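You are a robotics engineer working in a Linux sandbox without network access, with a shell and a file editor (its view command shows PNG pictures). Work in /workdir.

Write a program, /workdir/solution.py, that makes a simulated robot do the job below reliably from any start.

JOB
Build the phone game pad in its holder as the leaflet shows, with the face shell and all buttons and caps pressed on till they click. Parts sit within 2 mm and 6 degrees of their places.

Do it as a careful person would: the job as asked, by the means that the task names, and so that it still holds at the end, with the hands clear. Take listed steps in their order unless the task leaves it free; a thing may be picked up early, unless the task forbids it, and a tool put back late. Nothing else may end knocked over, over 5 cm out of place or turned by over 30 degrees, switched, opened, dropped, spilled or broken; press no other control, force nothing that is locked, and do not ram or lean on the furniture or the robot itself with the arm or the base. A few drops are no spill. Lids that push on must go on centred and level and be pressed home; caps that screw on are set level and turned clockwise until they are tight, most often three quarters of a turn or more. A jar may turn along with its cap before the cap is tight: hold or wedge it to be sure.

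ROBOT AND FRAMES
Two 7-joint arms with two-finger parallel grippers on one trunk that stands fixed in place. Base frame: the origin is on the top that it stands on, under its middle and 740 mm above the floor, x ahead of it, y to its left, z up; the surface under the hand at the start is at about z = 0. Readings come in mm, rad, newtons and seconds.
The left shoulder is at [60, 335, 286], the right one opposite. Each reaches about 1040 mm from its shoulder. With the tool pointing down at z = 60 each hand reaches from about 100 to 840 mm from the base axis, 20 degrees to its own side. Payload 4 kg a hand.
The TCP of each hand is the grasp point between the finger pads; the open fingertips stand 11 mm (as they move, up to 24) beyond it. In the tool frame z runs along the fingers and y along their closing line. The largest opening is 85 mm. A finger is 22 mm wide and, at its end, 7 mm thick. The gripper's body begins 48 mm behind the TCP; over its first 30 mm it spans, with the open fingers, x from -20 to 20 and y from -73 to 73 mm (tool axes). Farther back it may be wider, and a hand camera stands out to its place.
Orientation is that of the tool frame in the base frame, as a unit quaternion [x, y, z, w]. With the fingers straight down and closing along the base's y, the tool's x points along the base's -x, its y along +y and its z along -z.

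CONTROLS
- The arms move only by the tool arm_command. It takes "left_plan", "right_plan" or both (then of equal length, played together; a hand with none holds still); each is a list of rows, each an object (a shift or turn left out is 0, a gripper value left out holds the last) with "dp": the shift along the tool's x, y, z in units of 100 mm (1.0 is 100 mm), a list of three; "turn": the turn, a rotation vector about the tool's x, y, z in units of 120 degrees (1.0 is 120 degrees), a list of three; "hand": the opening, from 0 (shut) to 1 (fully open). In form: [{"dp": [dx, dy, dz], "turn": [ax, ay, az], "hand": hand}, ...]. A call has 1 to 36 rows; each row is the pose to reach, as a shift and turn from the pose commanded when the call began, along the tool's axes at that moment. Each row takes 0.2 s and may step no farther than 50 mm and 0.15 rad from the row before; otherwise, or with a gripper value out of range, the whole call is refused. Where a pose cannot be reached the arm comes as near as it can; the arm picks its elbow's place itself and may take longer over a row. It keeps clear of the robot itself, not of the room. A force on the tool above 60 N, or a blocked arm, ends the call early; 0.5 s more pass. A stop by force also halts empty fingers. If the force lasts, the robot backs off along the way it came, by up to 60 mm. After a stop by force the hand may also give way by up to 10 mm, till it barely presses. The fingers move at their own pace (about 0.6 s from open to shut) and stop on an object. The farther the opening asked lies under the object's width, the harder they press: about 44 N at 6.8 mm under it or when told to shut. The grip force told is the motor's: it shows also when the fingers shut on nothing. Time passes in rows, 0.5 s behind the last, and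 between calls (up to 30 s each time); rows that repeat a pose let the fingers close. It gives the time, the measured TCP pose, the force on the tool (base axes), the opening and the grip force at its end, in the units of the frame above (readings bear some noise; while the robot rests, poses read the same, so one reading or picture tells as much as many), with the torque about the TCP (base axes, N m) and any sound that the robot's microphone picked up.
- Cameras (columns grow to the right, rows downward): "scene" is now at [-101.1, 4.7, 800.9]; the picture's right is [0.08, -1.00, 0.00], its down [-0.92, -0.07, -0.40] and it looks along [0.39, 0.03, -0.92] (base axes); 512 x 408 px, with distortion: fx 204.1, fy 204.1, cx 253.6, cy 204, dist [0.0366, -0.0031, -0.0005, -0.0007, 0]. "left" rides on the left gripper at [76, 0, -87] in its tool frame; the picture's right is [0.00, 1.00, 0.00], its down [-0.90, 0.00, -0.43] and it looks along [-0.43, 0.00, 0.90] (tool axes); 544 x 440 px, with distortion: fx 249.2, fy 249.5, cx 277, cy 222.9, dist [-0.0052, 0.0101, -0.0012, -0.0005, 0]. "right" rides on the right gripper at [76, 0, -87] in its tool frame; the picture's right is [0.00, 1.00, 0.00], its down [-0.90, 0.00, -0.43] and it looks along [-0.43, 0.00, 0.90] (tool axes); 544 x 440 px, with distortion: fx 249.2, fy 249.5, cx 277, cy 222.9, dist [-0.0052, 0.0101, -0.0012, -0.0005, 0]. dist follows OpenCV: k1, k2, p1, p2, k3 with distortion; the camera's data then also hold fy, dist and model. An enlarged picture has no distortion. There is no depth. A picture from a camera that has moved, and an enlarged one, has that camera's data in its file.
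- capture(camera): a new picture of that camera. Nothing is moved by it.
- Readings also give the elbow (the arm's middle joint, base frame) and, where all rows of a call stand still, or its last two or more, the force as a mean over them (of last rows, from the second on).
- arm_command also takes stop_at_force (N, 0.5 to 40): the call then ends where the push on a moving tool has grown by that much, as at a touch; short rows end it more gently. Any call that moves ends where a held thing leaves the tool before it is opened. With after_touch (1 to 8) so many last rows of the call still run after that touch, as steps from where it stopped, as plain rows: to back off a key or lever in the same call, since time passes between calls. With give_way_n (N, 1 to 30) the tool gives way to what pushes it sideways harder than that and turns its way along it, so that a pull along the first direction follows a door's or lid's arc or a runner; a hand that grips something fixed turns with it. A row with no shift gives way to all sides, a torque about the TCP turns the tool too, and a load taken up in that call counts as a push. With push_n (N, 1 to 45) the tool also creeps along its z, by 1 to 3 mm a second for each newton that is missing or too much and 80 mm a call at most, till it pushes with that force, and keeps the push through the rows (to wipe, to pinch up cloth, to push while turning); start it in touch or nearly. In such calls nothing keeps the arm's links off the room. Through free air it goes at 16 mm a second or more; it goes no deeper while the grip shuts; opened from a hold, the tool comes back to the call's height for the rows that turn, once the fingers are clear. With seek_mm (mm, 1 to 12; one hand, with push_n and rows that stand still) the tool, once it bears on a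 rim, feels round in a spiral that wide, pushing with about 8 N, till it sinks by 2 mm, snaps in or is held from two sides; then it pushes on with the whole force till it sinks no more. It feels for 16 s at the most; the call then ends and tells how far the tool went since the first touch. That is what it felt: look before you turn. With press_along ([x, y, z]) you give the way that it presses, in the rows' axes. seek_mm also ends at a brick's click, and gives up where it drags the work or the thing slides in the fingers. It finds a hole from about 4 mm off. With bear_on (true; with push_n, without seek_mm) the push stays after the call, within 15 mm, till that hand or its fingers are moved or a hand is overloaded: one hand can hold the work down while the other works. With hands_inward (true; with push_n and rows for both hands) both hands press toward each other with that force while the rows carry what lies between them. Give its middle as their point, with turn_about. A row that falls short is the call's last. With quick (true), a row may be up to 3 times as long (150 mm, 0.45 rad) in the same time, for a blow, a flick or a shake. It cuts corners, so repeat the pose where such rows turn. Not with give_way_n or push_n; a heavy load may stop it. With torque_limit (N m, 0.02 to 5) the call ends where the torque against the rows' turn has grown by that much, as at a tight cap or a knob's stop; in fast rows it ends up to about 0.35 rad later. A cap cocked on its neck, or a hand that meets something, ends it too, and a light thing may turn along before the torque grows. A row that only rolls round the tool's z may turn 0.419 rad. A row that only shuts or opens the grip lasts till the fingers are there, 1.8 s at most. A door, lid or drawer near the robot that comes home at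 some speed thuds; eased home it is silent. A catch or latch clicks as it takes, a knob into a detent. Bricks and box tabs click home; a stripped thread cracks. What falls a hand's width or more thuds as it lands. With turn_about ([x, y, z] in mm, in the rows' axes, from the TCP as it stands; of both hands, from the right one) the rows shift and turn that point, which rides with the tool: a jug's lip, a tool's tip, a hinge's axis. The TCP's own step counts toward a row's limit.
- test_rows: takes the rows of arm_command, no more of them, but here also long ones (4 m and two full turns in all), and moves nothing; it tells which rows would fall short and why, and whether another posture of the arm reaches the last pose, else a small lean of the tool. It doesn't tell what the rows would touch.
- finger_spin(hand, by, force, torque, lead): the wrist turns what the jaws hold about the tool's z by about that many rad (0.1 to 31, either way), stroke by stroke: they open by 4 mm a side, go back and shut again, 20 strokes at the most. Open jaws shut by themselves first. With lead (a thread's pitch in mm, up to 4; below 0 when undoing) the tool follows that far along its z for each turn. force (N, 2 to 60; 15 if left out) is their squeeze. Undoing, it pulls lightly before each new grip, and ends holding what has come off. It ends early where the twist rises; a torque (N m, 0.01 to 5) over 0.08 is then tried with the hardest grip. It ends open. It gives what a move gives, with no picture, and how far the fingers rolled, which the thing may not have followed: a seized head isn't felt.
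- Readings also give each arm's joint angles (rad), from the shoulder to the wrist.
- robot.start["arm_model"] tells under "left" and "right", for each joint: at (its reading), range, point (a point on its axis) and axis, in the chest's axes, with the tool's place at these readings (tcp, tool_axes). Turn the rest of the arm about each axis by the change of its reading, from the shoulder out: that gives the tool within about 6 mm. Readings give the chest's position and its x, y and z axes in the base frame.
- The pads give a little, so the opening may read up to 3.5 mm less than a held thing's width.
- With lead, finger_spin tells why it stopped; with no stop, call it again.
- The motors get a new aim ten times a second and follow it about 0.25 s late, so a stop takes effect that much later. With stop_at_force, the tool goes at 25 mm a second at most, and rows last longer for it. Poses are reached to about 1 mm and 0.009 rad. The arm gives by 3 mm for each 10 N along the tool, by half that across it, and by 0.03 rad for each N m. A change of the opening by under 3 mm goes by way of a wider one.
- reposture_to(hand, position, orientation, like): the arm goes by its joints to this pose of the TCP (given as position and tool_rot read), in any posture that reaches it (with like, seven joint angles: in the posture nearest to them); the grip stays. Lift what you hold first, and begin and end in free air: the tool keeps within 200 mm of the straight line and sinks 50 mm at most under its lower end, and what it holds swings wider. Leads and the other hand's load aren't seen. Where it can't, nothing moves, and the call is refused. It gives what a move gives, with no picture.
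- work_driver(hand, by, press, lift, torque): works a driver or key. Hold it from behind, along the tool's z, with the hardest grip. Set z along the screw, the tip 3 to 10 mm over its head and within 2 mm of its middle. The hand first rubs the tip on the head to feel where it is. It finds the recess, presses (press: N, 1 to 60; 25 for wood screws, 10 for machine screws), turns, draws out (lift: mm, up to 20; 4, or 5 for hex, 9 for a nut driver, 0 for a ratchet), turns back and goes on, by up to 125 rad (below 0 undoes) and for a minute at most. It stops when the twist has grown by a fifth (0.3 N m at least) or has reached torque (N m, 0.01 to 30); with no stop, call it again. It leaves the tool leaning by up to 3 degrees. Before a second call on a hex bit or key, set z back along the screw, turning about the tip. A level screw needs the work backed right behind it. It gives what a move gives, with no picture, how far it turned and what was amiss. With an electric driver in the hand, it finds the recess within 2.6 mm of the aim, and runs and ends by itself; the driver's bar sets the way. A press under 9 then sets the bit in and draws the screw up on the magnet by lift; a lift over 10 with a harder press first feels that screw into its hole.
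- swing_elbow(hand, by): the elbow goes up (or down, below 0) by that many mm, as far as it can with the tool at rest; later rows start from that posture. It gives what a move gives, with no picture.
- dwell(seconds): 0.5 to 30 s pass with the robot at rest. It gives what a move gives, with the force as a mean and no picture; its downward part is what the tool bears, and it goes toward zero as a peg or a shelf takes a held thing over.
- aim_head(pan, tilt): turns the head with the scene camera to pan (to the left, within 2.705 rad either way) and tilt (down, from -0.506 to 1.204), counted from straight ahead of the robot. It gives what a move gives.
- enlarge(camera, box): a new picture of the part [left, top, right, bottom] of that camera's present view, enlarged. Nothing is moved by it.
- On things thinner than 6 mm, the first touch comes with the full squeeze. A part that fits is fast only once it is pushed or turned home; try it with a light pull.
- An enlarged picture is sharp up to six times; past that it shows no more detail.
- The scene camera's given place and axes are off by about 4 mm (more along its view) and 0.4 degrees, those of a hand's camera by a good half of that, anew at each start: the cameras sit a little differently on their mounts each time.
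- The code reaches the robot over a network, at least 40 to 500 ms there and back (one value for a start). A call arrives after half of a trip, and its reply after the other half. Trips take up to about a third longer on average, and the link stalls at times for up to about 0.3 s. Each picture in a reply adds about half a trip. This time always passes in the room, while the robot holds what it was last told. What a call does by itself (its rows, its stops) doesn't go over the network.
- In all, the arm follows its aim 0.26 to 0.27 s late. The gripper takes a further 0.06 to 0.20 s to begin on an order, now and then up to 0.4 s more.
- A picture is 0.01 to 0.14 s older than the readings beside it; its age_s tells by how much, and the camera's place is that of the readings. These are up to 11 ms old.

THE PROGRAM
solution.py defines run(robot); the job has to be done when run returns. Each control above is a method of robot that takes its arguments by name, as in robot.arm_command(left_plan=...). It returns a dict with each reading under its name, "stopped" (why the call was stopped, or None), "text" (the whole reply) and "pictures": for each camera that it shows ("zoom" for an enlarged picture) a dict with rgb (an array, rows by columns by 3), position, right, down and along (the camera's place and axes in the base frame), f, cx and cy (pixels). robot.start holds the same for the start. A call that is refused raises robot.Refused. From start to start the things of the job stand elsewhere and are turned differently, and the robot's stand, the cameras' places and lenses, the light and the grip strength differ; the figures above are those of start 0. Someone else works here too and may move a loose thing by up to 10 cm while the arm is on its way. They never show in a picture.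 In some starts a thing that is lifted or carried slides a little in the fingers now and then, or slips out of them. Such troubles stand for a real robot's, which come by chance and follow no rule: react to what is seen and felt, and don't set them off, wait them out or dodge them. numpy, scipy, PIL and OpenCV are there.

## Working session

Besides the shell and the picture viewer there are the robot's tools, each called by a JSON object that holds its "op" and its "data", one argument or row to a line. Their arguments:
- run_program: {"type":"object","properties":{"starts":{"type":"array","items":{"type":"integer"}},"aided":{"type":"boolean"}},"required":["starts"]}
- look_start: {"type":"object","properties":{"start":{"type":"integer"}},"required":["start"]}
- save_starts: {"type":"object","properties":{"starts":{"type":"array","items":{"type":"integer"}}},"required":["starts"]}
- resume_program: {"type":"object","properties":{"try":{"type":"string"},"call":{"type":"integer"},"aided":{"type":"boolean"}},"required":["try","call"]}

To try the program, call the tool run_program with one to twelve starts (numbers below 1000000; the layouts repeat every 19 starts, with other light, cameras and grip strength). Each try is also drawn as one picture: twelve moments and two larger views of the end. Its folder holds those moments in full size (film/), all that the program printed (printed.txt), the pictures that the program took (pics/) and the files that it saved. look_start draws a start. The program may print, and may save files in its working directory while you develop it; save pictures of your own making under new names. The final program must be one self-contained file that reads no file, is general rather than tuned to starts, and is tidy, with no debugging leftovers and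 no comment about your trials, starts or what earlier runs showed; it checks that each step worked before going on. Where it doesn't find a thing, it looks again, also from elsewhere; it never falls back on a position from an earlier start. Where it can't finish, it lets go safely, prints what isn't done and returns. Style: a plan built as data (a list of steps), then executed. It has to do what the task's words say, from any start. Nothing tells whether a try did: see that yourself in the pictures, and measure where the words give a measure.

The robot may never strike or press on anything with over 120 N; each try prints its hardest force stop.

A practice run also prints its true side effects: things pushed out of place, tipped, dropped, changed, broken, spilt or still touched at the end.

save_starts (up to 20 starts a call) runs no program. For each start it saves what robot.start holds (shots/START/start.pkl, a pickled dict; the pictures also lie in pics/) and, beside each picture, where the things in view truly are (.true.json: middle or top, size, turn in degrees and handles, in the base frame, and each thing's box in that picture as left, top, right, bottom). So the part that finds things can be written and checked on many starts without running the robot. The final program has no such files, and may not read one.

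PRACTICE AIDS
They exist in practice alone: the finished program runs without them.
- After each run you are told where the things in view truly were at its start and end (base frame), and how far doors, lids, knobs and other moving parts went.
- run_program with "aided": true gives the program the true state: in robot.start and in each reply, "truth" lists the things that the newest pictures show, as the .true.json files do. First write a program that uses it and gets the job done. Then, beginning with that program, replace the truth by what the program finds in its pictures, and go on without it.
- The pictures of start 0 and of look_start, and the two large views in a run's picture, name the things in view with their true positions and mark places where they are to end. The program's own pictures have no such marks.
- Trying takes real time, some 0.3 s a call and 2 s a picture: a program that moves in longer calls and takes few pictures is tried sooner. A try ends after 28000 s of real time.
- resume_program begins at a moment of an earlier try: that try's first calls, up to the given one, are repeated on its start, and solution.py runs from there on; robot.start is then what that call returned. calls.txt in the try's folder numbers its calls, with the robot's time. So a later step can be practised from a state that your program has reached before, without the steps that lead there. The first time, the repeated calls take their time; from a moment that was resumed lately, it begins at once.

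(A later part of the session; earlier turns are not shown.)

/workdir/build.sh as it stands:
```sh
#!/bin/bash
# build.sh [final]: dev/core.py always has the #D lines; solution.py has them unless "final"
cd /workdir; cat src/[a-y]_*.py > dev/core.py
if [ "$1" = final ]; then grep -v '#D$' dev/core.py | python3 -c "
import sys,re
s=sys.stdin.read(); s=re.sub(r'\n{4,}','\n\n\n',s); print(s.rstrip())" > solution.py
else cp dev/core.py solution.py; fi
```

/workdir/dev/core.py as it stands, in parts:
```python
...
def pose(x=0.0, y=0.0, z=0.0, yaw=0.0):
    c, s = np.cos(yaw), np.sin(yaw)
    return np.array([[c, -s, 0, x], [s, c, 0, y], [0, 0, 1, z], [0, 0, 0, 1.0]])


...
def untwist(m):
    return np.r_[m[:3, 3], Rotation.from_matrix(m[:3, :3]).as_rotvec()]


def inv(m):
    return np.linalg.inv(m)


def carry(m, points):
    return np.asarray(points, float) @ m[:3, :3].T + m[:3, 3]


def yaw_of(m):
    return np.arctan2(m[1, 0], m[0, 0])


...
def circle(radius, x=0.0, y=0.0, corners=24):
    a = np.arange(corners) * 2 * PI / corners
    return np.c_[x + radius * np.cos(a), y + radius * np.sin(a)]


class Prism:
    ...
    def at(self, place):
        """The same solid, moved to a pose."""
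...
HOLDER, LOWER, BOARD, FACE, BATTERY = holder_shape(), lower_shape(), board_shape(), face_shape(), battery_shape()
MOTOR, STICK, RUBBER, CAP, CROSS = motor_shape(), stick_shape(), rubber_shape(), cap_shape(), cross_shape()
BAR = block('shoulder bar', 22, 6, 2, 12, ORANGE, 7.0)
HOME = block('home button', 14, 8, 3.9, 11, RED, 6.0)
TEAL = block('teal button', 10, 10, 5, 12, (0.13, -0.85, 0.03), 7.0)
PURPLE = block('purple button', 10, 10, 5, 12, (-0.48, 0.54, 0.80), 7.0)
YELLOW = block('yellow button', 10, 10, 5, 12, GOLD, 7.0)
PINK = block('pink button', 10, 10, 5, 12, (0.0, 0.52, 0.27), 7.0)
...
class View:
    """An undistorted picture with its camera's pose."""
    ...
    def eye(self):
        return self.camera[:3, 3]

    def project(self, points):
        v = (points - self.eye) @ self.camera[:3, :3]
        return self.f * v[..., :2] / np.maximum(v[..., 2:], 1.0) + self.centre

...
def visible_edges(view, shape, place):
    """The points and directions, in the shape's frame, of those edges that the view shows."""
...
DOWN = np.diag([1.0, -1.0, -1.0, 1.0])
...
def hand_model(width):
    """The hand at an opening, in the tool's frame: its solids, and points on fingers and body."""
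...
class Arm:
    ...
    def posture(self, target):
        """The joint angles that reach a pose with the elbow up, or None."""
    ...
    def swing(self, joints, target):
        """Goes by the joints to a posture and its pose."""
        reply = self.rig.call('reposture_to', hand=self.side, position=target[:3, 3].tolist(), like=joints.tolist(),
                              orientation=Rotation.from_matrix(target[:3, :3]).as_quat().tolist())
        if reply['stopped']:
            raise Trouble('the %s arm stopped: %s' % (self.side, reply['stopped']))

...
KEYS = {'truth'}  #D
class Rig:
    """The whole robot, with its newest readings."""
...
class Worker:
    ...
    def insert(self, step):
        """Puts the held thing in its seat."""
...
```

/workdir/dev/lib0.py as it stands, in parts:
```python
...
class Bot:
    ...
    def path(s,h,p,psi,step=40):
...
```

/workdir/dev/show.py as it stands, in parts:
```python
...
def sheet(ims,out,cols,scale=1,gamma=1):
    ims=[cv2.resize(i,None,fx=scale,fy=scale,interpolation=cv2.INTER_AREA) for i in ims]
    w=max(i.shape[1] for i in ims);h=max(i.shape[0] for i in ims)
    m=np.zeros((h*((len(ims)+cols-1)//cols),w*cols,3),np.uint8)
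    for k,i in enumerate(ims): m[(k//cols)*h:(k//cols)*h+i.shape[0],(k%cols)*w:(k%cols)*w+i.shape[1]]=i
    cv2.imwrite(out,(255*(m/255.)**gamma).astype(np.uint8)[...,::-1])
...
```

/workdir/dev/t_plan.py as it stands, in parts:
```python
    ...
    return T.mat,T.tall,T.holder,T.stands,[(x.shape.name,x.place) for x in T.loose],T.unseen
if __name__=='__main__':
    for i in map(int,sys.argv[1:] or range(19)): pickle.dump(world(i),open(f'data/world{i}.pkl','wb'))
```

View /workdir/runs/010_start0/film.png

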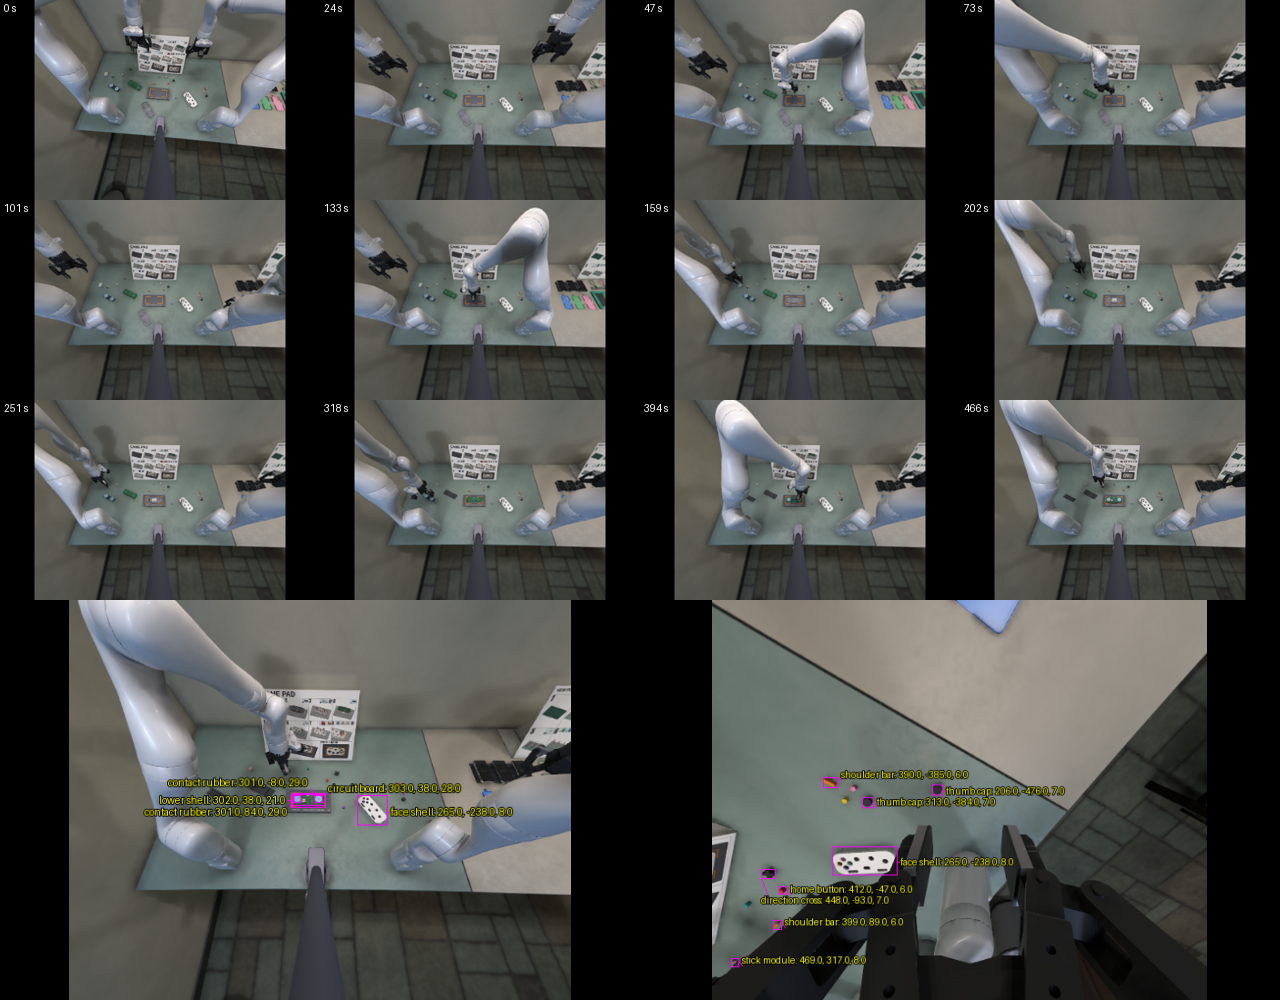

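```bash
cd /workdir && cat dev/show.py dev/ed.py dev/fake.py | head -120; ls runs | tail -5; ls runs/010_start0 runs/010_start0/pics | head -30
```

```text
import pickle,sys,cv2,numpy as np
def sheet(ims,out,cols,scale=1,gamma=1):
    ims=[cv2.resize(i,None,fx=scale,fy=scale,interpolation=cv2.INTER_AREA) for i in ims]
    w=max(i.shape[1] for i in ims);h=max(i.shape[0] for i in ims)
    m=np.zeros((h*((len(ims)+cols-1)//cols),w*cols,3),np.uint8)
    for k,i in enumerate(ims): m[(k//cols)*h:(k//cols)*h+i.shape[0],(k%cols)*w:(k%cols)*w+i.shape[1]]=i
    cv2.imwrite(out,(255*(m/255.)**gamma).astype(np.uint8)[...,::-1])
def grid(im,w,h,res,step=5,gamma=.7):
    im=(255*(im/255.)**gamma).astype(np.uint8); o=im.copy()
    for a in np.arange(-(w//2//step)*step,w/2,step):
        x=int(round((a+w/2)/res-.5)); cv2.line(o,(x,0),(x,im.shape[0]),(255,255,0) if a%10==0 else (0,255,255),1)
        if a%10==0: cv2.putText(im,'%d'%a,(x+2,12),0,.4,(255,255,255),1)
    for a in np.arange(-(h//2//step)*step,h/2,step):
        y=int(round((h/2-a)/res-.5)); cv2.line(o,(0,y),(im.shape[1],y),(255,255,0) if a%10==0 else (0,255,255),1)
        if a%10==0: cv2.putText(im,'%d'%a,(2,y-2),0,.4,(255,255,255),1)
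    return cv2.addWeighted(im,.8,o,.2,0)
def sub(f,a,b,n=None):
    s=open('/workdir/src/'+f).read(); assert a in s,(f,a); assert n or s.count(a)==1,(f,a,s.count(a)); open('/workdir/src/'+f,'w').write(s.replace(a,b))
import sys,pickle; sys.path.insert(0,'/workdir/dev')
from core import *
np.set_printoptions(suppress=True,precision=2,linewidth=160)
class Fake:
    class Refused(Exception): pass
    def __init__(s,i): s.start=pickle.load(open(f'/workdir/shots/{i}/start.pkl','rb'))
def put(rig,arm,T,w=None):
    q=arm.posture(T); assert q is not None
    rig.readings[arm.side+'_joint angles']=q; rig.readings[arm.side+'_position']=T[:3,3]; rig.readings[arm.side+'_tool_rot']=Rotation.from_matrix(T[:3,:3]).as_quat()
    if w is not None: rig.readings[arm.side+'_grip_width']=w
INV={LOWER:1,BATTERY:1,MOTOR:2,BOARD:1,RUBBER:2,STICK:2,FACE:1,HOME:1,BAR:2,TEAL:1,PURPLE:1,YELLOW:1,PINK:1,CAP:2,CROSS:1}
NAME={'pad battery':'battery','play button':'button'}
008_start16
008_start17
008_start18
009_start0
010_start0
runs/010_start0:
calls.txt
film
film.png
pics
printed.txt
record.pkl
solution.py

runs/010_start0/pics:
000_left.json
000_left.png
000_right.json
000_right.png
000_scene.json
000_scene.png
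006_scene.json
006_scene.png
007_zoom.json
007_zoom.png
008_zoom.json
008_zoom.png
009_zoom.json
009_zoom.png
010_zoom.json
010_zoom.png
011_zoom.json
011_zoom.png
012_zoom.json
012_zoom.png
```

```bash
cd /workdir && cat > dev/rec.py <<'E'
"""rec.py RUN idx... : sheet of recorded views with the expected shape drawn"""
import sys,pickle; sys.path.insert(0,'/workdir/dev')
from core import *
from show import sheet
SH={s.name:s for s in (LOWER,BOARD,FACE,BATTERY,MOTOR,STICK,RUBBER,CAP,CROSS,BAR,HOME,TEAL,PURPLE,YELLOW,PINK,HOLDER)}
def load(run):
    import glob
    return pickle.load(open(glob.glob(f'/workdir/runs/{run}*/record.pkl')[0],'rb'))
def view_of(r):
    side,tool,width,rgb,told,cam,f,c=r[:8]
    v=View({'rgb':rgb,'right':cam[:3,0],'down':cam[:3,1],'along':cam[:3,2],'position':cam[:3,3],'f':f,'cx':c[0],'cy':c[1]})
    v.told=told; v.blockers=[s.at(tool) for s in hand_model(round(width)).solids]; return v
def draw(im,v,shape,place,col=(255,0,0)):
    p,_=visible_edges(v,shape,place)
    for u in v.project(carry(place,p)): cv2.circle(im,tuple(np.int32(u*16)),10,col,-1,cv2.LINE_AA,4)
if __name__=='__main__':
    R=load(sys.argv[1]); ims=[]
    raw='-r' in sys.argv
    for k in [int(a) for a in sys.argv[2:] if a[0]!='-']:
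        r=R[k]; v=view_of(r); im=(255*(v.rgb/255.)**0.8).astype(np.uint8)
        if len(r)>8 and not raw: draw(im,v,SH[r[8]],r[9])
        cv2.putText(im,str(k),(4,16),0,.6,(255,255,0),2); ims.append(im)
    sheet(ims,'/workdir/tmp/rec.png',3 if len(ims)>4 else 2)
E
python3 dev/rec.py 010 14 27 30 31 35 43 2>&1 | tail -3
```

```text
(no output)
```

View /workdir/tmp/rec.png

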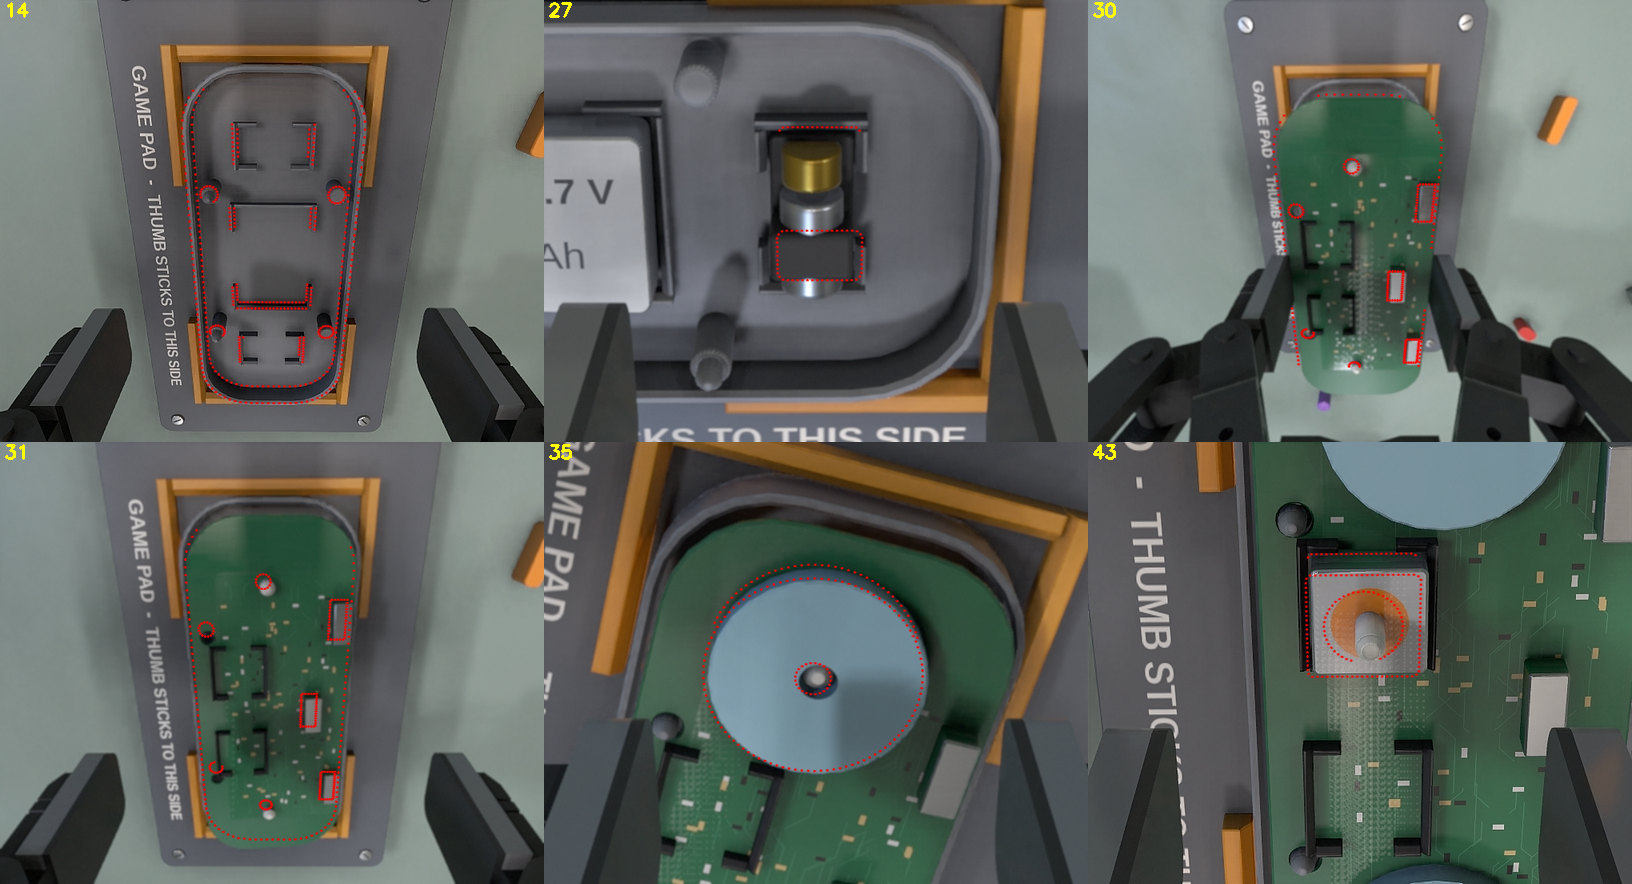

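```bash
cd /workdir && sed -n 1,4p runs/010_start0/calls.txt | cut -c1-250; sed -n 195,215p runs/010_start0/calls.txt | cut -c1-250; cat > tmp/exp_servo.py <<'E'


def run(robot):
    rig = Rig(robot)
    KEYS.update({'left_mean force','right_mean force'})
    arm = rig.arms[0]
    target = pose(303, 38, 70, -1.57) @ DOWN
    arm.swing(arm.posture(pose(z=100) @ target), pose(z=100) @ target)
    arm.swing(arm.posture(target), target)
    import pickle
    out = []
    def row(tag, *ds, **kw):
        t0 = rig.readings['clock']
        rows = [{'dp': [d[0] / 100, d[1] / 100, d[2] / 100]} for d in ds]
        q0 = arm.joints
        r = robot.arm_command(left_plan=rows, **kw)
        rig.readings.update(r)
        e = untwist(inv(target) @ arm.tool)
        row.cmd = row.cmd + np.array(ds[-1])
        print(tag, 'cmd', row.cmd, 'meas', e[:3], 'err', e[:3] - row.cmd, 'rot', e[3:] * 1e3, 'dq', (arm.joints - q0) * 1e3, '%.1f' % (r['clock'] - t0))
    row.cmd = np.zeros(3)
    for k in range(3): row('zero', (0, 0, 0))
    for k in range(8): row('x+', (0.2, 0, 0))
    for k in range(10): row('x-', (-0.2, 0, 0))
    for k in range(8): row('y+', (0, 0.2, 0))
    for k in range(10): row('y-', (0, -0.2, 0))
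    for k in range(6): row('z+', (0, 0, 2))
    for k in range(3): row('z-', (0, 0, -4))
    for k in range(3): row('still', *[(0, 0, 0)] * 8)
    for k in range(3):
        row('loop x', (2, 0, 0), (2, 0, 0), (0, 0, 0))
    for k in range(3):
        row('loop -x', (-2, 0, 0), (-2, 0, 0), (0, 0, 0))
    for k in range(3):
        row('loop y', (0, 2, 0), (0, 2, 0), (0, 0, 0))
    for k in range(3):
        row('loop -y', (0, -2, 0), (0, -2, 0), (0, 0, 0))
    for k in range(3):
        row('shake', *[(a * np.cos(j * 2.1 + k), a * np.sin(j * 2.1 + k), 0) for j, a in enumerate(np.linspace(1.5, 0, 10))])
    print(rig.readings['text'])
E
./build.sh; cat dev/core.py tmp/exp_servo.py > solution.py
```

```text
1 8.1 s reposture_to
2 16.0 s reposture_to
3 17.1 s aim_head
4 17.3 s capture
195 289.0 s arm_command
196 289.8 s arm_command
197 290.6 s arm_command
198 291.9 s arm_command
199 293.1 s arm_command
200 294.1 s arm_command
201 295.6 s arm_command
202 295.7 s enlarge
203 297.1 s reposture_to
204 301.4 s reposture_to
205 301.5 s enlarge
206 302.6 s arm_command
207 303.4 s arm_command
208 304.3 s arm_command
209 305.1 s arm_command
210 305.9 s arm_command
211 307.5 s arm_command
212 308.5 s arm_command
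213 309.6 s arm_command
214 310.6 s arm_command
215 311.6 s arm_command
```

{"op": "run_program", "data": {
  "starts": [0]
}}

```text
start 0: the program ran to its end; ended at 77 s after 68 calls; force stops 0; side effects: none; picture: runs/011_start0/film.png
truly, at the start (base frame, mm): lower shell middle [148.0, 112.0, 9.0], turned -144.0 degrees; pad battery middle [462.0, 546.0, 4.0], turned -172.0 degrees; circuit board middle [366.0, 258.0, 14.0], turned -119.0 degrees; rumble motor middle [541.0, 331.0, 5.0], turned -36.0 degrees; stick module middle [484.0, -21.0, 8.0], turned -55.0 degrees; contact rubber middle [340.0, 463.0, 14.0], turned -118.0 degrees; rumble motor middle [438.0, 478.0, 5.0], turned -131.0 degrees; stick module middle [469.0, 392.0, 8.0], turned -26.0 degrees; contact rubber middle [310.0, 406.0, 14.0], turned -118.0 degrees; face shell middle [265.0, -238.0, 8.0], turned 34.0 degrees; shoulder bar middle [399.0, 89.0, 6.0], turned 78.0 degrees; shoulder bar middle [390.0, -385.0, 6.0], turned -3.0 degrees; direction cross middle [448.0, -93.0, 7.0], turned -157.0 degrees; home button middle [412.0, -47.0, 6.0], turned 139.0 degrees; play button middle [273.0, -118.0, 6.0], turned 44.0 degrees; play button middle [353.0, -363.0, 6.0], turned -5.0 degrees
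truly, at the end (base frame, mm): lower shell middle [148.0, 112.0, 9.0], turned -144.0 degrees; pad battery middle [462.0, 546.0, 4.0], turned -172.0 degrees; circuit board middle [366.0, 258.0, 14.0], turned -119.0 degrees; rumble motor middle [541.0, 331.0, 5.0], turned -36.0 degrees; stick module middle [484.0, -21.0, 8.0], turned -55.0 degrees; contact rubber middle [340.0, 463.0, 14.0], turned -118.0 degrees; rumble motor middle [438.0, 478.0, 5.0], turned -131.0 degrees; stick module middle [469.0, 392.0, 8.0], turned -26.0 degrees; contact rubber middle [310.0, 406.0, 14.0], turned -118.0 degrees; face shell middle [265.0, -238.0, 8.0], turned 34.0 degrees; shoulder bar middle [399.0, 89.0, 6.0], turned 78.0 degrees; shoulder bar middle [390.0, -385.0, 6.0], turned -3.0 degrees; direction cross middle [448.0, -93.0, 7.0], turned -157.0 degrees; home button middle [412.0, -47.0, 6.0], turned 139.0 degrees; play button middle [273.0, -118.0, 6.0], turned 44.0 degrees; play button middle [353.0, -363.0, 6.0], turned -5.0 degrees
0.4  0. ] meas [-0.3 -0.4  0.9] err [ 0.1 -0.   0.9] rot [ 0.   -2.83  0.8 ] dq [-2.  1.  0.  2.  2. -1.  0.] 1.2
loop -x cmd [-0.4 -0.4  0. ] meas [-0.5 -0.1 -0.2] err [-0.1  0.3 -0.2] rot [ 0.   -2.83  3.63] dq [ 0. -1.  0.  0.  0.  1.  0.] 1.3
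loop -x cmd [-0.4 -0.4  0. ] meas [-0.2 -0.4  0. ] err [ 0.2 -0.   0. ] rot [ 0.   -2.83  3.63] dq [ 0.  0.  0. -2.  0.  0.  0.] 1.2
loop -x cmd [-0.4 -0.4  0. ] meas [-0.7 -0.1  0.1] err [-0.3  0.3  0.1] rot [ 0.   -2.83  3.63] dq [ 0.  0. -2.  2.  1.  0. -1.] 1.2
loop y cmd [-0.4 -0.4  0. ] meas [-0.2 -0.1 -1. ] err [ 0.2  0.3 -1. ] rot [0.  0.  0.8] dq [-2. -4.  0.  0.  0.  2.  0.] 1.2
loop y cmd [-0.4 -0.4  0. ] meas [-0.3  0.2 -0.2] err [ 0.1  0.6 -0.2] rot [ 0.   -2.83  0.8 ] dq [ 2.  2.  0.  0.  0. -2. -2.] 1.3
loop y cmd [-0.4 -0.4  0. ] meas [-0.4  0.4  0.1] err [-0.   0.8  0.1] rot [ 0.   -2.83  0.8 ] dq [ 0.  2.  0.  1.  0. -1.  0.] 1.2
loop -y cmd [-0.4 -0.4  0. ] meas [-0.4 -0.2  0.4] err [0.  0.2 0.4] rot [ 0.   -2.83  3.63] dq [-2.  0. -1. -1.  0.  0.  0.] 1.2
loop -y cmd [-0.4 -0.4  0. ] meas [-0.2  0.3  0.1] err [0.2 0.7 0.1] rot [ 0.   -2.83  3.63] dq [ 2.  0.  0.  0.  2.  1. -2.] 1.3
loop -y cmd [-0.4 -0.4  0. ] meas [-0.3 -0.6  0.3] err [ 0.1 -0.2  0.3] rot [ 0.   -2.83  3.63] dq [-3.  1.  0. -2.  0.  0.  2.] 1.2
shake cmd [-0.4 -0.4  0. ] meas [-0.4 -1.  -0.1] err [ 0.  -0.6 -0.1] rot [ 0.   -2.83  3.63] dq [ 0.  0. -2.  0.  0.  0.  0.] 2.6
shake cmd [-0.4 -0.4  0. ] meas [-0.1 -0.6 -0.4] err [ 0.3 -0.2 -0.4] rot [ 0.   -2.83  3.63] dq [ 0. -1.  0.  0.  2.  2. -2.] 2.7
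shake cmd [-0.4 -0.4  0. ] meas [-0.2 -0.7  0.2] err [ 0.2 -0.3  0.2] rot [ 0.   -2.83  0.8 ] dq [-2.  1. -2.  0.  0. -2.  0.] 2.6
clock: 77.2
left_position: [303.7, 38.2, 69.8]
left_tool_rot: [-0.707, 0.707, 0.001, 0.001]
left_ft_force: [0.3, 0.1, -0.6]
left_wrist_torque: [-0.01, 0.01, -0.01]
left_grip_width: 85.3
left_finger_force: 0.0
left_joint angles: [0.871, 0.539, -0.002, 2.051, 0.002, 0.553, 0.698]
left_elbow: [203.3, 167.1, 648.2]
right_position: [502.8, -207.0, 244.4]
right_tool_rot: [0.0, 1.0, 0.0, 0.001]
right_ft_force: [0.1, 0.3, -0.4]
right_wrist_torque: [-0.03, -0.01, 0.03]
right_grip_width: 85.3
right_finger_force: 0.1
right_joint angles: [-0.276, 0.56, -0.883, 1.522, 0.445, 1.269, 2.478]
right_elbow: [269.0, -396.7, 645.8]
left joints allow a turn about the tool's z of: [3.491, -4.887]
chest position: [0.1, 0.0, 285.7]
chest axes: [[1.0, 0.0, 0.0], [0.0, 1.0, 0.0], [0.0, 0.0, 1.0]]
head pan, tilt: [0.08, 1.164]
```

```bash
cd /workdir && cut -c1-150 runs/011_start0/printed.txt | head -54
```

```text
zero cmd [0. 0. 0.] meas [-0.2 -0.  -0.2] err [-0.2 -0.  -0.2] rot [ 0.   -2.83  3.63] dq [0. 0. 0. 0. 0. 0. 0.] 0.8
zero cmd [0. 0. 0.] meas [-0.2 -0.  -0.1] err [-0.2 -0.  -0.1] rot [ 0.   -2.83  3.63] dq [0. 0. 0. 0. 0. 0. 0.] 0.9
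zero cmd [0. 0. 0.] meas [-0.2 -0.  -0.1] err [-0.2 -0.  -0.1] rot [ 0.   -2.83  3.63] dq [0. 0. 0. 0. 0. 0. 0.] 0.8
x+ cmd [0.2 0.  0. ] meas [-0.2 -0.  -0.1] err [-0.4 -0.  -0.1] rot [ 0.   -2.83  3.63] dq [0. 0. 0. 0. 0. 0. 0.] 0.8
x+ cmd [0.4 0.  0. ] meas [-0.2 -0.  -0.1] err [-0.6 -0.  -0.1] rot [ 0.   -2.83  3.63] dq [0. 0. 0. 0. 0. 0. 0.] 0.9
x+ cmd [0.6 0.  0. ] meas [ 0.9 -0.2  0. ] err [ 0.3 -0.2  0. ] rot [ 0.   -2.83  3.63] dq [ 2.  0.  2. -4.  0.  2. -2.] 0.8
x+ cmd [0.8 0.  0. ] meas [ 0.7 -0.2  0.1] err [-0.1 -0.2  0.1] rot [ 0.   -2.83  3.63] dq [0. 0. 0. 2. 0. 0. 0.] 0.8
x+ cmd [1. 0. 0.] meas [ 0.7 -0.2  0. ] err [-0.3 -0.2  0. ] rot [ 0.   -2.83  3.63] dq [ 0.  0. -2.  0.  0.  0.  0.] 0.9
x+ cmd [1.2 0.  0. ] meas [ 0.7 -0.2  0. ] err [-0.5 -0.2  0. ] rot [ 0.   -2.83  3.63] dq [0. 0. 0. 0. 0. 0. 0.] 0.8
x+ cmd [1.4 0.  0. ] meas [ 0.7 -0.2  0. ] err [-0.7 -0.2  0. ] rot [ 0.   -2.83  3.63] dq [0. 0. 2. 0. 0. 0. 0.] 0.8
x+ cmd [1.6 0.  0. ] meas [ 0.7 -0.1  1. ] err [-0.9 -0.1  1. ] rot [ 0.   -2.83  3.63] dq [ 0.  3. -2.  0.  0. -3.  0.] 0.8
x- cmd [1.4 0.  0. ] meas [ 0.7 -0.1  1. ] err [-0.7 -0.1  1. ] rot [ 0.   -2.83  3.63] dq [0. 0. 0. 0. 0. 0. 0.] 0.9
x- cmd [1.2 0.  0. ] meas [1.  0.9 0.2] err [-0.2  0.9  0.2] rot [ 0.   -2.83  3.63] dq [ 2. -3.  0.  2.  0.  0. -2.] 0.8
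x- cmd [1. 0. 0.] meas [1.  0.9 0.3] err [-0.   0.9  0.3] rot [ 0.   -2.83  3.63] dq [0. 0. 0. 0. 0. 1. 0.] 0.8
x- cmd [0.8 0.  0. ] meas [ 0.4 -0.1  0.3] err [-0.4 -0.1  0.3] rot [ 0.   -2.83  0.8 ] dq [-2.  1.  0. -2.  1.  0.  2.] 0.9
x- cmd [0.6 0.  0. ] meas [-0.4  0.1  0.4] err [-1.   0.1  0.4] rot [ 0.   -2.83  0.8 ] dq [-2. -1.  0.  3.  0. -1.  0.] 0.8
x- cmd [0.4 0.  0. ] meas [-0.2  0.1  0.3] err [-0.6  0.1  0.3] rot [ 0.   -2.83  3.63] dq [0. 0. 0. 0. 0. 0. 0.] 0.8
x- cmd [0.2 0.  0. ] meas [-0.3  0.1  0.4] err [-0.5  0.1  0.4] rot [ 0.   -2.83  3.63] dq [0. 0. 0. 0. 0. 0. 0.] 0.9
x- cmd [0. 0. 0.] meas [-0.3  0.1  0.3] err [-0.3  0.1  0.3] rot [ 0.   -2.83  3.63] dq [0. 0. 0. 0. 0. 0. 0.] 0.8
x- cmd [-0.2  0.   0. ] meas [-0.3  0.1  0.3] err [-0.1  0.1  0.3] rot [ 0.   -2.83  3.63] dq [0. 0. 0. 0. 0. 0. 0.] 0.8
x- cmd [-0.4  0.   0. ] meas [-0.3  0.1  0.3] err [0.1 0.1 0.3] rot [ 0.   -2.83  3.63] dq [0. 0. 0. 0. 0. 0. 0.] 0.9
y+ cmd [-0.4  0.2  0. ] meas [-0.3  0.1  0.3] err [ 0.1 -0.1  0.3] rot [ 0.   -2.83  3.63] dq [0. 0. 0. 0. 0. 0. 0.] 0.8
y+ cmd [-0.4  0.4  0. ] meas [-0.3  0.1  0.4] err [ 0.1 -0.3  0.4] rot [ 0.   -2.83  3.63] dq [0. 0. 0. 0. 0. 0. 0.] 0.8
y+ cmd [-0.4  0.6  0. ] meas [-1.3  0.3  0.6] err [-0.9 -0.3  0.6] rot [ 0.   -2.83  0.8 ] dq [-1.  0.  0.  2.  0. -2.  2.] 0.9
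y+ cmd [-0.4  0.8  0. ] meas [-1.1  0.4  0.5] err [-0.7 -0.4  0.5] rot [ 0.   -2.83  0.8 ] dq [ 0. -2.  0.  0.  0.  0.  0.] 0.8
y+ cmd [-0.4  1.   0. ] meas [-1.2  1.2  0.1] err [-0.8  0.2  0.1] rot [ 0.   -2.83  3.63] dq [ 1.  0.  0.  2.  0.  0. -2.] 0.8
y+ cmd [-0.4  1.2  0. ] meas [-1.3  1.2  0.2] err [-0.9 -0.   0.2] rot [ 0.   -2.83  3.63] dq [0. 0. 0. 0. 0. 0. 0.] 0.9
y+ cmd [-0.4  1.4  0. ] meas [0.1 2.1 0.2] err [0.5 0.7 0.2] rot [ 0.   -2.83  3.63] dq [ 6.  0.  0.  0.  0.  0. -4.] 0.8
y+ cmd [-0.4  1.6  0. ] meas [-0.   2.   0.3] err [0.4 0.4 0.3] rot [ 0.   -2.83  3.63] dq [-2.  0.  0.  0.  0.  0.  0.] 0.8
y- cmd [-0.4  1.4  0. ] meas [-0.   2.   0.3] err [0.4 0.6 0.3] rot [ 0.   -2.83  3.63] dq [0. 0. 0. 0. 0. 0. 0.] 0.9
y- cmd [-0.4  1.2  0. ] meas [-0.   2.   0.3] err [0.4 0.8 0.3] rot [ 0.   -2.83  3.63] dq [0. 0. 0. 0. 0. 0. 0.] 0.8
y- cmd [-0.4  1.   0. ] meas [-0.3  0.8 -0.6] err [ 0.1 -0.2 -0.6] rot [ 0.   -2.83  0.8 ] dq [-4. -2.  0. -4.  0.  3.  2.] 0.8
y- cmd [-0.4  0.8  0. ] meas [-1.1  0.9  0.4] err [-0.7  0.1  0.4] rot [ 0.   -2.83  0.8 ] dq [ 0.  2.  0.  4.  0. -3.  2.] 0.9
y- cmd [-0.4  0.6  0. ] meas [-0.9  0.8  0.3] err [-0.5  0.2  0.3] rot [ 0.   -2.83  3.63] dq [0. 0. 0. 0. 0. 0. 0.] 0.8
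y- cmd [-0.4  0.4  0. ] meas [-0.2 -0.2  0.4] err [ 0.2 -0.6  0.4] rot [ 0.   -2.83  0.8 ] dq [-1.  2.  0. -5.  0.  2.  0.] 0.8
y- cmd [-0.4  0.2  0. ] meas [-0.4 -0.   0.5] err [ 0.  -0.2  0.5] rot [ 0.   -2.83  3.63] dq [0. 0. 0. 0. 0. 0. 0.] 0.8
y- cmd [-0.4  0.   0. ] meas [-1.3 -0.1  0.4] err [-0.9 -0.1  0.4] rot [ 0.   -2.83  3.63] dq [-2.  0. -1.  3.  0. -2.  2.] 0.9
y- cmd [-0.4 -0.2  0. ] meas [-0.6 -0.8  0.6] err [-0.2 -0.6  0.6] rot [ 0.   -2.83  0.8 ] dq [ 0.  1.  0. -3.  0.  3.  0.] 0.8
y- cmd [-0.4 -0.4  0. ] meas [-0.8 -0.4  0.5] err [-0.4 -0.   0.5] rot [ 0.   -2.83  3.63] dq [ 0. -1.  0.  1.  0. -1.  0.] 0.8
z+ cmd [-0.4 -0.4  2. ] meas [ 0.1 -0.7  1.7] err [ 0.5 -0.3 -0.3] rot [ 0.   -2.83  3.63] dq [ 2.  3.  0. -1.  0. -4. -2.] 0.9
z+ cmd [-0.4 -0.4  4. ] meas [-0.2 -0.7  4.2] err [ 0.2 -0.3  0.2] rot [ 0.   -2.83  3.63] dq [-2.  5.  0.  1.  2. -7.  0.] 0.8
z+ cmd [-0.4 -0.4  6. ] meas [-0.3 -0.6  6.2] err [ 0.1 -0.2  0.2] rot [ 0.   -2.83  3.63] dq [ 0.  6.  0.  2.  0. -7.  0.] 0.8
z+ cmd [-0.4 -0.4  8. ] meas [-0.4 -0.6  8.2] err [ 0.  -0.2  0.2] rot [ 0.   -2.83  3.63] dq [ 0.  5.  0.  2.  0. -5.  0.] 0.9
z+ cmd [-0.4 -0.4 10. ] meas [-0.7 -0.4 10.3] err [-0.3 -0.   0.3] rot [-1.41 -1.41  3.63] dq [ 0.  5.  0.  1.  0. -7.  0.] 0.8
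z+ cmd [-0.4 -0.4 12. ] meas [-0.6 -0.5 12.3] err [-0.2 -0.1  0.3] rot [ 0.   -2.83  3.63] dq [ 0.  3. -2.  2.  0. -5.  0.] 0.8
z- cmd [-0.4 -0.4  8. ] meas [-0.4 -0.6  7.9] err [ 0.  -0.2 -0.1] rot [0.   0.   3.63] dq [  0. -10.   0.  -2.   0.  10.   0.] 0.9
z- cmd [-0.4 -0.4  4. ] meas [ 0.3 -0.3  4.4] err [0.7 0.1 0.4] rot [ 0.   -2.83  3.63] dq [ 0. -7.  0. -5.  2. 14. -2.] 0.8
z- cmd [-0.4 -0.4  0. ] meas [ 0.1 -0.3 -0.2] err [ 0.5  0.1 -0.2] rot [ 0.   -2.83  3.63] dq [  0. -10.   0.  -1.   0.  12.  -2.] 0.8
still cmd [-0.4 -0.4  0. ] meas [ 0.  -0.2  0. ] err [0.4 0.2 0. ] rot [ 0.   -2.83  3.63] dq [0. 0. 0. 0. 0. 0. 0.] 2.2
still cmd [-0.4 -0.4  0. ] meas [ 0.  -0.2  0. ] err [0.4 0.2 0. ] rot [ 0.   -2.83  3.63] dq [0. 0. 0. 0. 0. 0. 0.] 2.3
still cmd [-0.4 -0.4  0. ] meas [ 0.  -0.2  0. ] err [0.4 0.2 0. ] rot [ 0.   -2.83  3.63] dq [0. 0. 0. 0. 0. 0. 0.] 2.2
loop x cmd [-0.4 -0.4  0. ] meas [ 0.1 -0.2  0. ] err [0.5 0.2 0. ] rot [ 0.   -2.83  0.8 ] dq [ 0.  0. -2.  0.  0.  0.  0.] 1.3
loop x cmd [-0.4 -0.4  0. ] meas [ 0.3 -0.2 -0.1] err [ 0.7  0.2 -0.1] rot [ 0.   -2.83  0.8 ] dq [ 0.  0.  0. -2.  0.  0.  0.] 1.2
loop x cmd [-0.4 -0.4  0. ] meas [-0.3 -0.4  0.9] err [ 0.1 -0.   0.9] rot [ 0.   -2.83  0.8 ] dq [-2.  1.  0.  2.  2. -1.  0.] 1.2
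```

```bash
cd /workdir && cat > tmp/a.py <<'E'
import sys; sys.path.insert(0,'dev')
from rec import *
R=load('010')
m0={}
for k,r in enumerate(R):
    m=inv(r[1])@r[4]; m0.setdefault(r[0],m)
    print(k,r[0],(untwist(inv(m0[r[0]])@m)*[1,1,1,1e3,1e3,1e3]).round(2), r[8] if len(r)>8 else '')
E
python3 tmp/a.py | head -50; cat runs/010_start0/pics/040_zoom.json | head -c 900
```

```text
0 right [ 0.  0.  0. -0. -0. -0.] 
1 right [-0.24 -0.73 -0.43  0.02 -0.59 -0.85] 
2 right [ 0.8  -0.88 -0.52  0.87 -0.8   0.5 ] 
3 right [ 1.32 -0.1  -0.12  2.1  -1.99 -0.06] 
4 left [ 0. -0.  0. -0. -0.  0.] 
5 left [-0.73 -0.81  0.05 -0.73 -1.14  1.99] 
6 left [-0.25 -1.96 -0.61 -0.54 -0.44  2.1 ] 
7 left [ 1.22 -1.91 -0.68 -2.9   0.53  3.15] 
8 left [ 1.21 -1.71 -0.46 -1.08  0.35  1.83] 
9 right [-0.09  0.08  0.23 -0.53 -0.57 -0.14] 
10 right [-0.06 -0.73 -0.56  0.84 -1.31 -0.3 ] 
11 right [ 0.09 -1.1  -0.62  0.86 -0.79 -0.39] 
12 right [-0.01 -1.13 -0.2   0.25 -0.47 -1.23] lower shell
13 right [ 0.4  -1.03 -0.6   0.14  1.25 -1.16] lower shell
14 right [ 0.96 -0.94 -0.56 -0.42 -0.83 -0.89] lower shell
15 left [-0.1  -2.42 -0.63 -0.92  1.16  1.71] 
16 left [-0.34 -1.9  -0.82  0.26  0.47  0.89] battery
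17 left [ 1.41 -1.54 -0.39 -2.03  0.28  1.85] battery
18 left [ 1.14 -1.33 -0.43 -2.44  0.55  1.52] battery
19 left [ 0.95 -1.88 -0.5  -2.09 -0.07  1.48] 
20 left [ 1.09 -1.83 -0.36 -1.74 -0.44  2.91] 
21 left [ 1.09 -1.68 -0.45 -0.59  0.1   1.22] rumble motor
22 left [ 0.05 -1.98 -0.63 -0.3  -0.19  1.48] rumble motor
23 left [-0.03 -2.25 -0.76 -0.17 -0.79  2.89] rumble motor
24 left [-0.21 -1.9  -0.36 -2.82 -0.73  1.4 ] 
25 left [-0.72 -1.8  -0.26 -1.63 -0.42  2.04] rumble motor
26 left [-0.27 -1.9  -0.69 -0.86  1.78  1.21] rumble motor
27 left [ 0.06 -2.03 -0.64 -1.15 -0.19  1.53] rumble motor
28 left [ 1.   -1.66 -0.71  0.26  0.15  3.02] 
29 left [ 0.9  -1.43 -0.34 -2.56 -0.69  2.61] circuit board
30 left [ 1.24 -1.39 -0.56 -1.97 -0.13  1.44] circuit board
31 left [ 1.06 -1.44 -0.48 -1.31  0.72  2.98] circuit board
32 left [ 0.78 -0.52 -0.14 -1.08 -0.42  1.29] 
33 left [ 0.77 -0.32  0.47 -0.83 -1.27  1.02] contact rubber
34 left [ 1.48 -1.02 -0.62 -3.24  0.17  1.97] contact rubber
35 left [ 1.1  -1.11 -0.2  -1.49 -0.31  1.92] contact rubber
36 left [ 1.01 -0.25  0.22 -1.36 -0.25  2.46] 
37 left [ 1.04 -0.41  0.18 -1.95  0.07  1.85] contact rubber
38 left [ 1.14 -1.76 -0.37 -0.9   0.59  1.22] contact rubber
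39 left [ 1.13 -1.73 -0.42 -1.59  0.68  3.11] contact rubber
40 right [ 1.26 -0.87 -0.72  1.16 -0.74 -0.15] 
41 right [ 1.16 -0.62 -0.51  1.72 -1.54  0.11] stick module
42 right [ 0.98 -1.02 -0.73  1.54 -1.24  0.09] stick module
43 right [ 0.72 -0.98 -0.82  2.3  -0.3  -0.72] stick module
44 left [-0.19 -1.78 -0.7  -0.    0.68  3.18] 
45 left [-0.69 -1.71 -0.56 -1.57  0.71  1.31] stick modulecat: runs/010_start0/pics/040_zoom.json: No such file or directory
```

```bash
cd /workdir && cat > tmp/a.py <<'E'
import sys; sys.path.insert(0,'dev')
from rec import *
R=load('010')
for side in ('left','right'):
    rs=[r for r in R if r[0]==side]
    A=np.vstack([np.c_[r[1][:3,:3],np.eye(3)[:,:2]] for r in rs]); b=np.concatenate([r[4][:3,3]-r[1][:3,3] for r in rs])
    x=np.linalg.lstsq(A,b,rcond=None)[0]; res=(A@x-b).reshape(-1,3)
    print(side,x,res.std(0))
    for r,e in zip(rs,res): print(r[1][:3,3].round(),np.degrees(yaw_of(r[1])).round(),e.round(2))
E
python3 tmp/a.py | head -50; ls runs/010_start0/pics | tail -3; cat runs/010_start0/pics/$(ls runs/010_start0/pics | grep json | tail -1) | head -c 900
```

```text
left [ 75.7   -0.02 -87.72   1.02   0.27] [0.15 0.18 0.15]
[322.  -7. 190.] -165.0 [-0.11  0.21 -0.27]
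[272.  71.  90.] -90.0 [ 0.05 -0.12  0.12]
[302. 101. 150.] -16.0 [0.   0.05 0.02]
[322.  -5. 110.] 58.0 [-0.28  0.01 -0.06]
[142. 496. 190.] 64.0 [-0.13  0.14  0.04]
[464. 548.  91.] 7.0 [-0.27 -0.25  0.19]
[463. 546.  92.] 8.0 [ 0.16 -0.44 -0.19]
[303.  37.  81.] 90.0 [-0.15 -0.17  0.03]
[304.  37.  81.] 90.0 [ 0.12 -0.   -0.09]
[548. 334.  92.] 55.0 [-0.02  0.02  0.08]
[542. 332.  92.] 54.0 [-0.07  0.21  0.18]
[543. 332.  92.] 54.0 [-0.02  0.29  0.05]
[303.  82.  82.] -0.0 [0.07 0.09 0.02]
[303.  82.  82.] 0.0 [-0.23 -0.    0.01]
[441. 480.  92.] -41.0 [0.15 0.44 0.22]
[438. 478.  91.] -41.0 [-0.07 -0.04  0.26]
[302.  -7.  81.] -0.0 [ 0.12 -0.23 -0.08]
[303.  -6.  82.] -0.0 [0.02 0.09 0.02]
[366. 259.  95.] 62.0 [ 0.02  0.02 -0.2 ]
[366. 258.  94.] 61.0 [0.28 0.3  0.03]
[303.  38.  83.] 90.0 [ 0.02 -0.1  -0.19]
[304.  38.  83.] 90.0 [ 0.2  -0.13 -0.08]
[304. 408. 100.] 165.0 [ 0.33 -0.1  -0.18]
[305. 409. 101.] 165.0 [-0.1   0.02  0.29]
[299.  90.  90.] 105.0 [-0.15 -0.13 -0.4 ]
[301.  90.  91.] 105.0 [0.19 0.06 0.02]
[344. 460. 100.] 150.0 [-0.2   0.09  0.03]
[346. 461. 101.] 150.0 [-0.08 -0.01  0.07]
[299. -14.  91.] 75.0 [-0.01 -0.11  0.15]
[301. -14.  90.] 75.0 [ 0.   -0.1   0.09]
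[470. 396.  92.] -22.0 [ 0.12  0.18 -0.14]
[467. 394.  92.] -25.0 [ 0.01 -0.28 -0.05]
right [ 75.71  -0.06 -87.19   0.27   0.78] [0.15 0.1  0.16]
[344.  77. 190.] -58.0 [0.05 0.17 0.09]
[283.   7.  90.] 17.0 [ 0.06 -0.07  0.01]
[245.  27. 150.] 91.0 [-0.01  0.15 -0.01]
[340.  77. 110.] 166.0 [-0.18  0.05  0.02]
[ 130. -464.  190.] -62.0 [ 0.   -0.    0.26]
[144. 111.  86.] 36.0 [ 0.18  0.03 -0.1 ]
[147. 113.  86.] 36.0 [-0.18 -0.07 -0.  ]
[149. 112.  87.] 36.0 [-0.   -0.06  0.4 ]
[302.  38.  74.] 90.0 [ 0.37 -0.01 -0.01]
[302.  38.  73.] 90.0 [-0.18  0.09 -0.01]
[492. -25.  92.] 128.0 [ 0.09 -0.23 -0.18]
[487. -22.  93.] 126.0 [-0.04  0.08 -0.11]
[290.  52.  94.] 90.0 [-0.2  -0.07 -0.13]
[289.  52.  94.] 90.0 [ 0.05 -0.07 -0.23]
361_zoom.png
375_zoom.json
375_zoom.png
{"position": [536.3, 362.0, 179.4], "right": [-0.4254, -0.905, 0.0024], "down": [-0.8165, 0.3849, 0.4303], "along": [-0.3903, 0.1811, -0.9028], "f": 1505.7, "cx": 283.9, "cy": -24.9, "age_s": 0.053}
```

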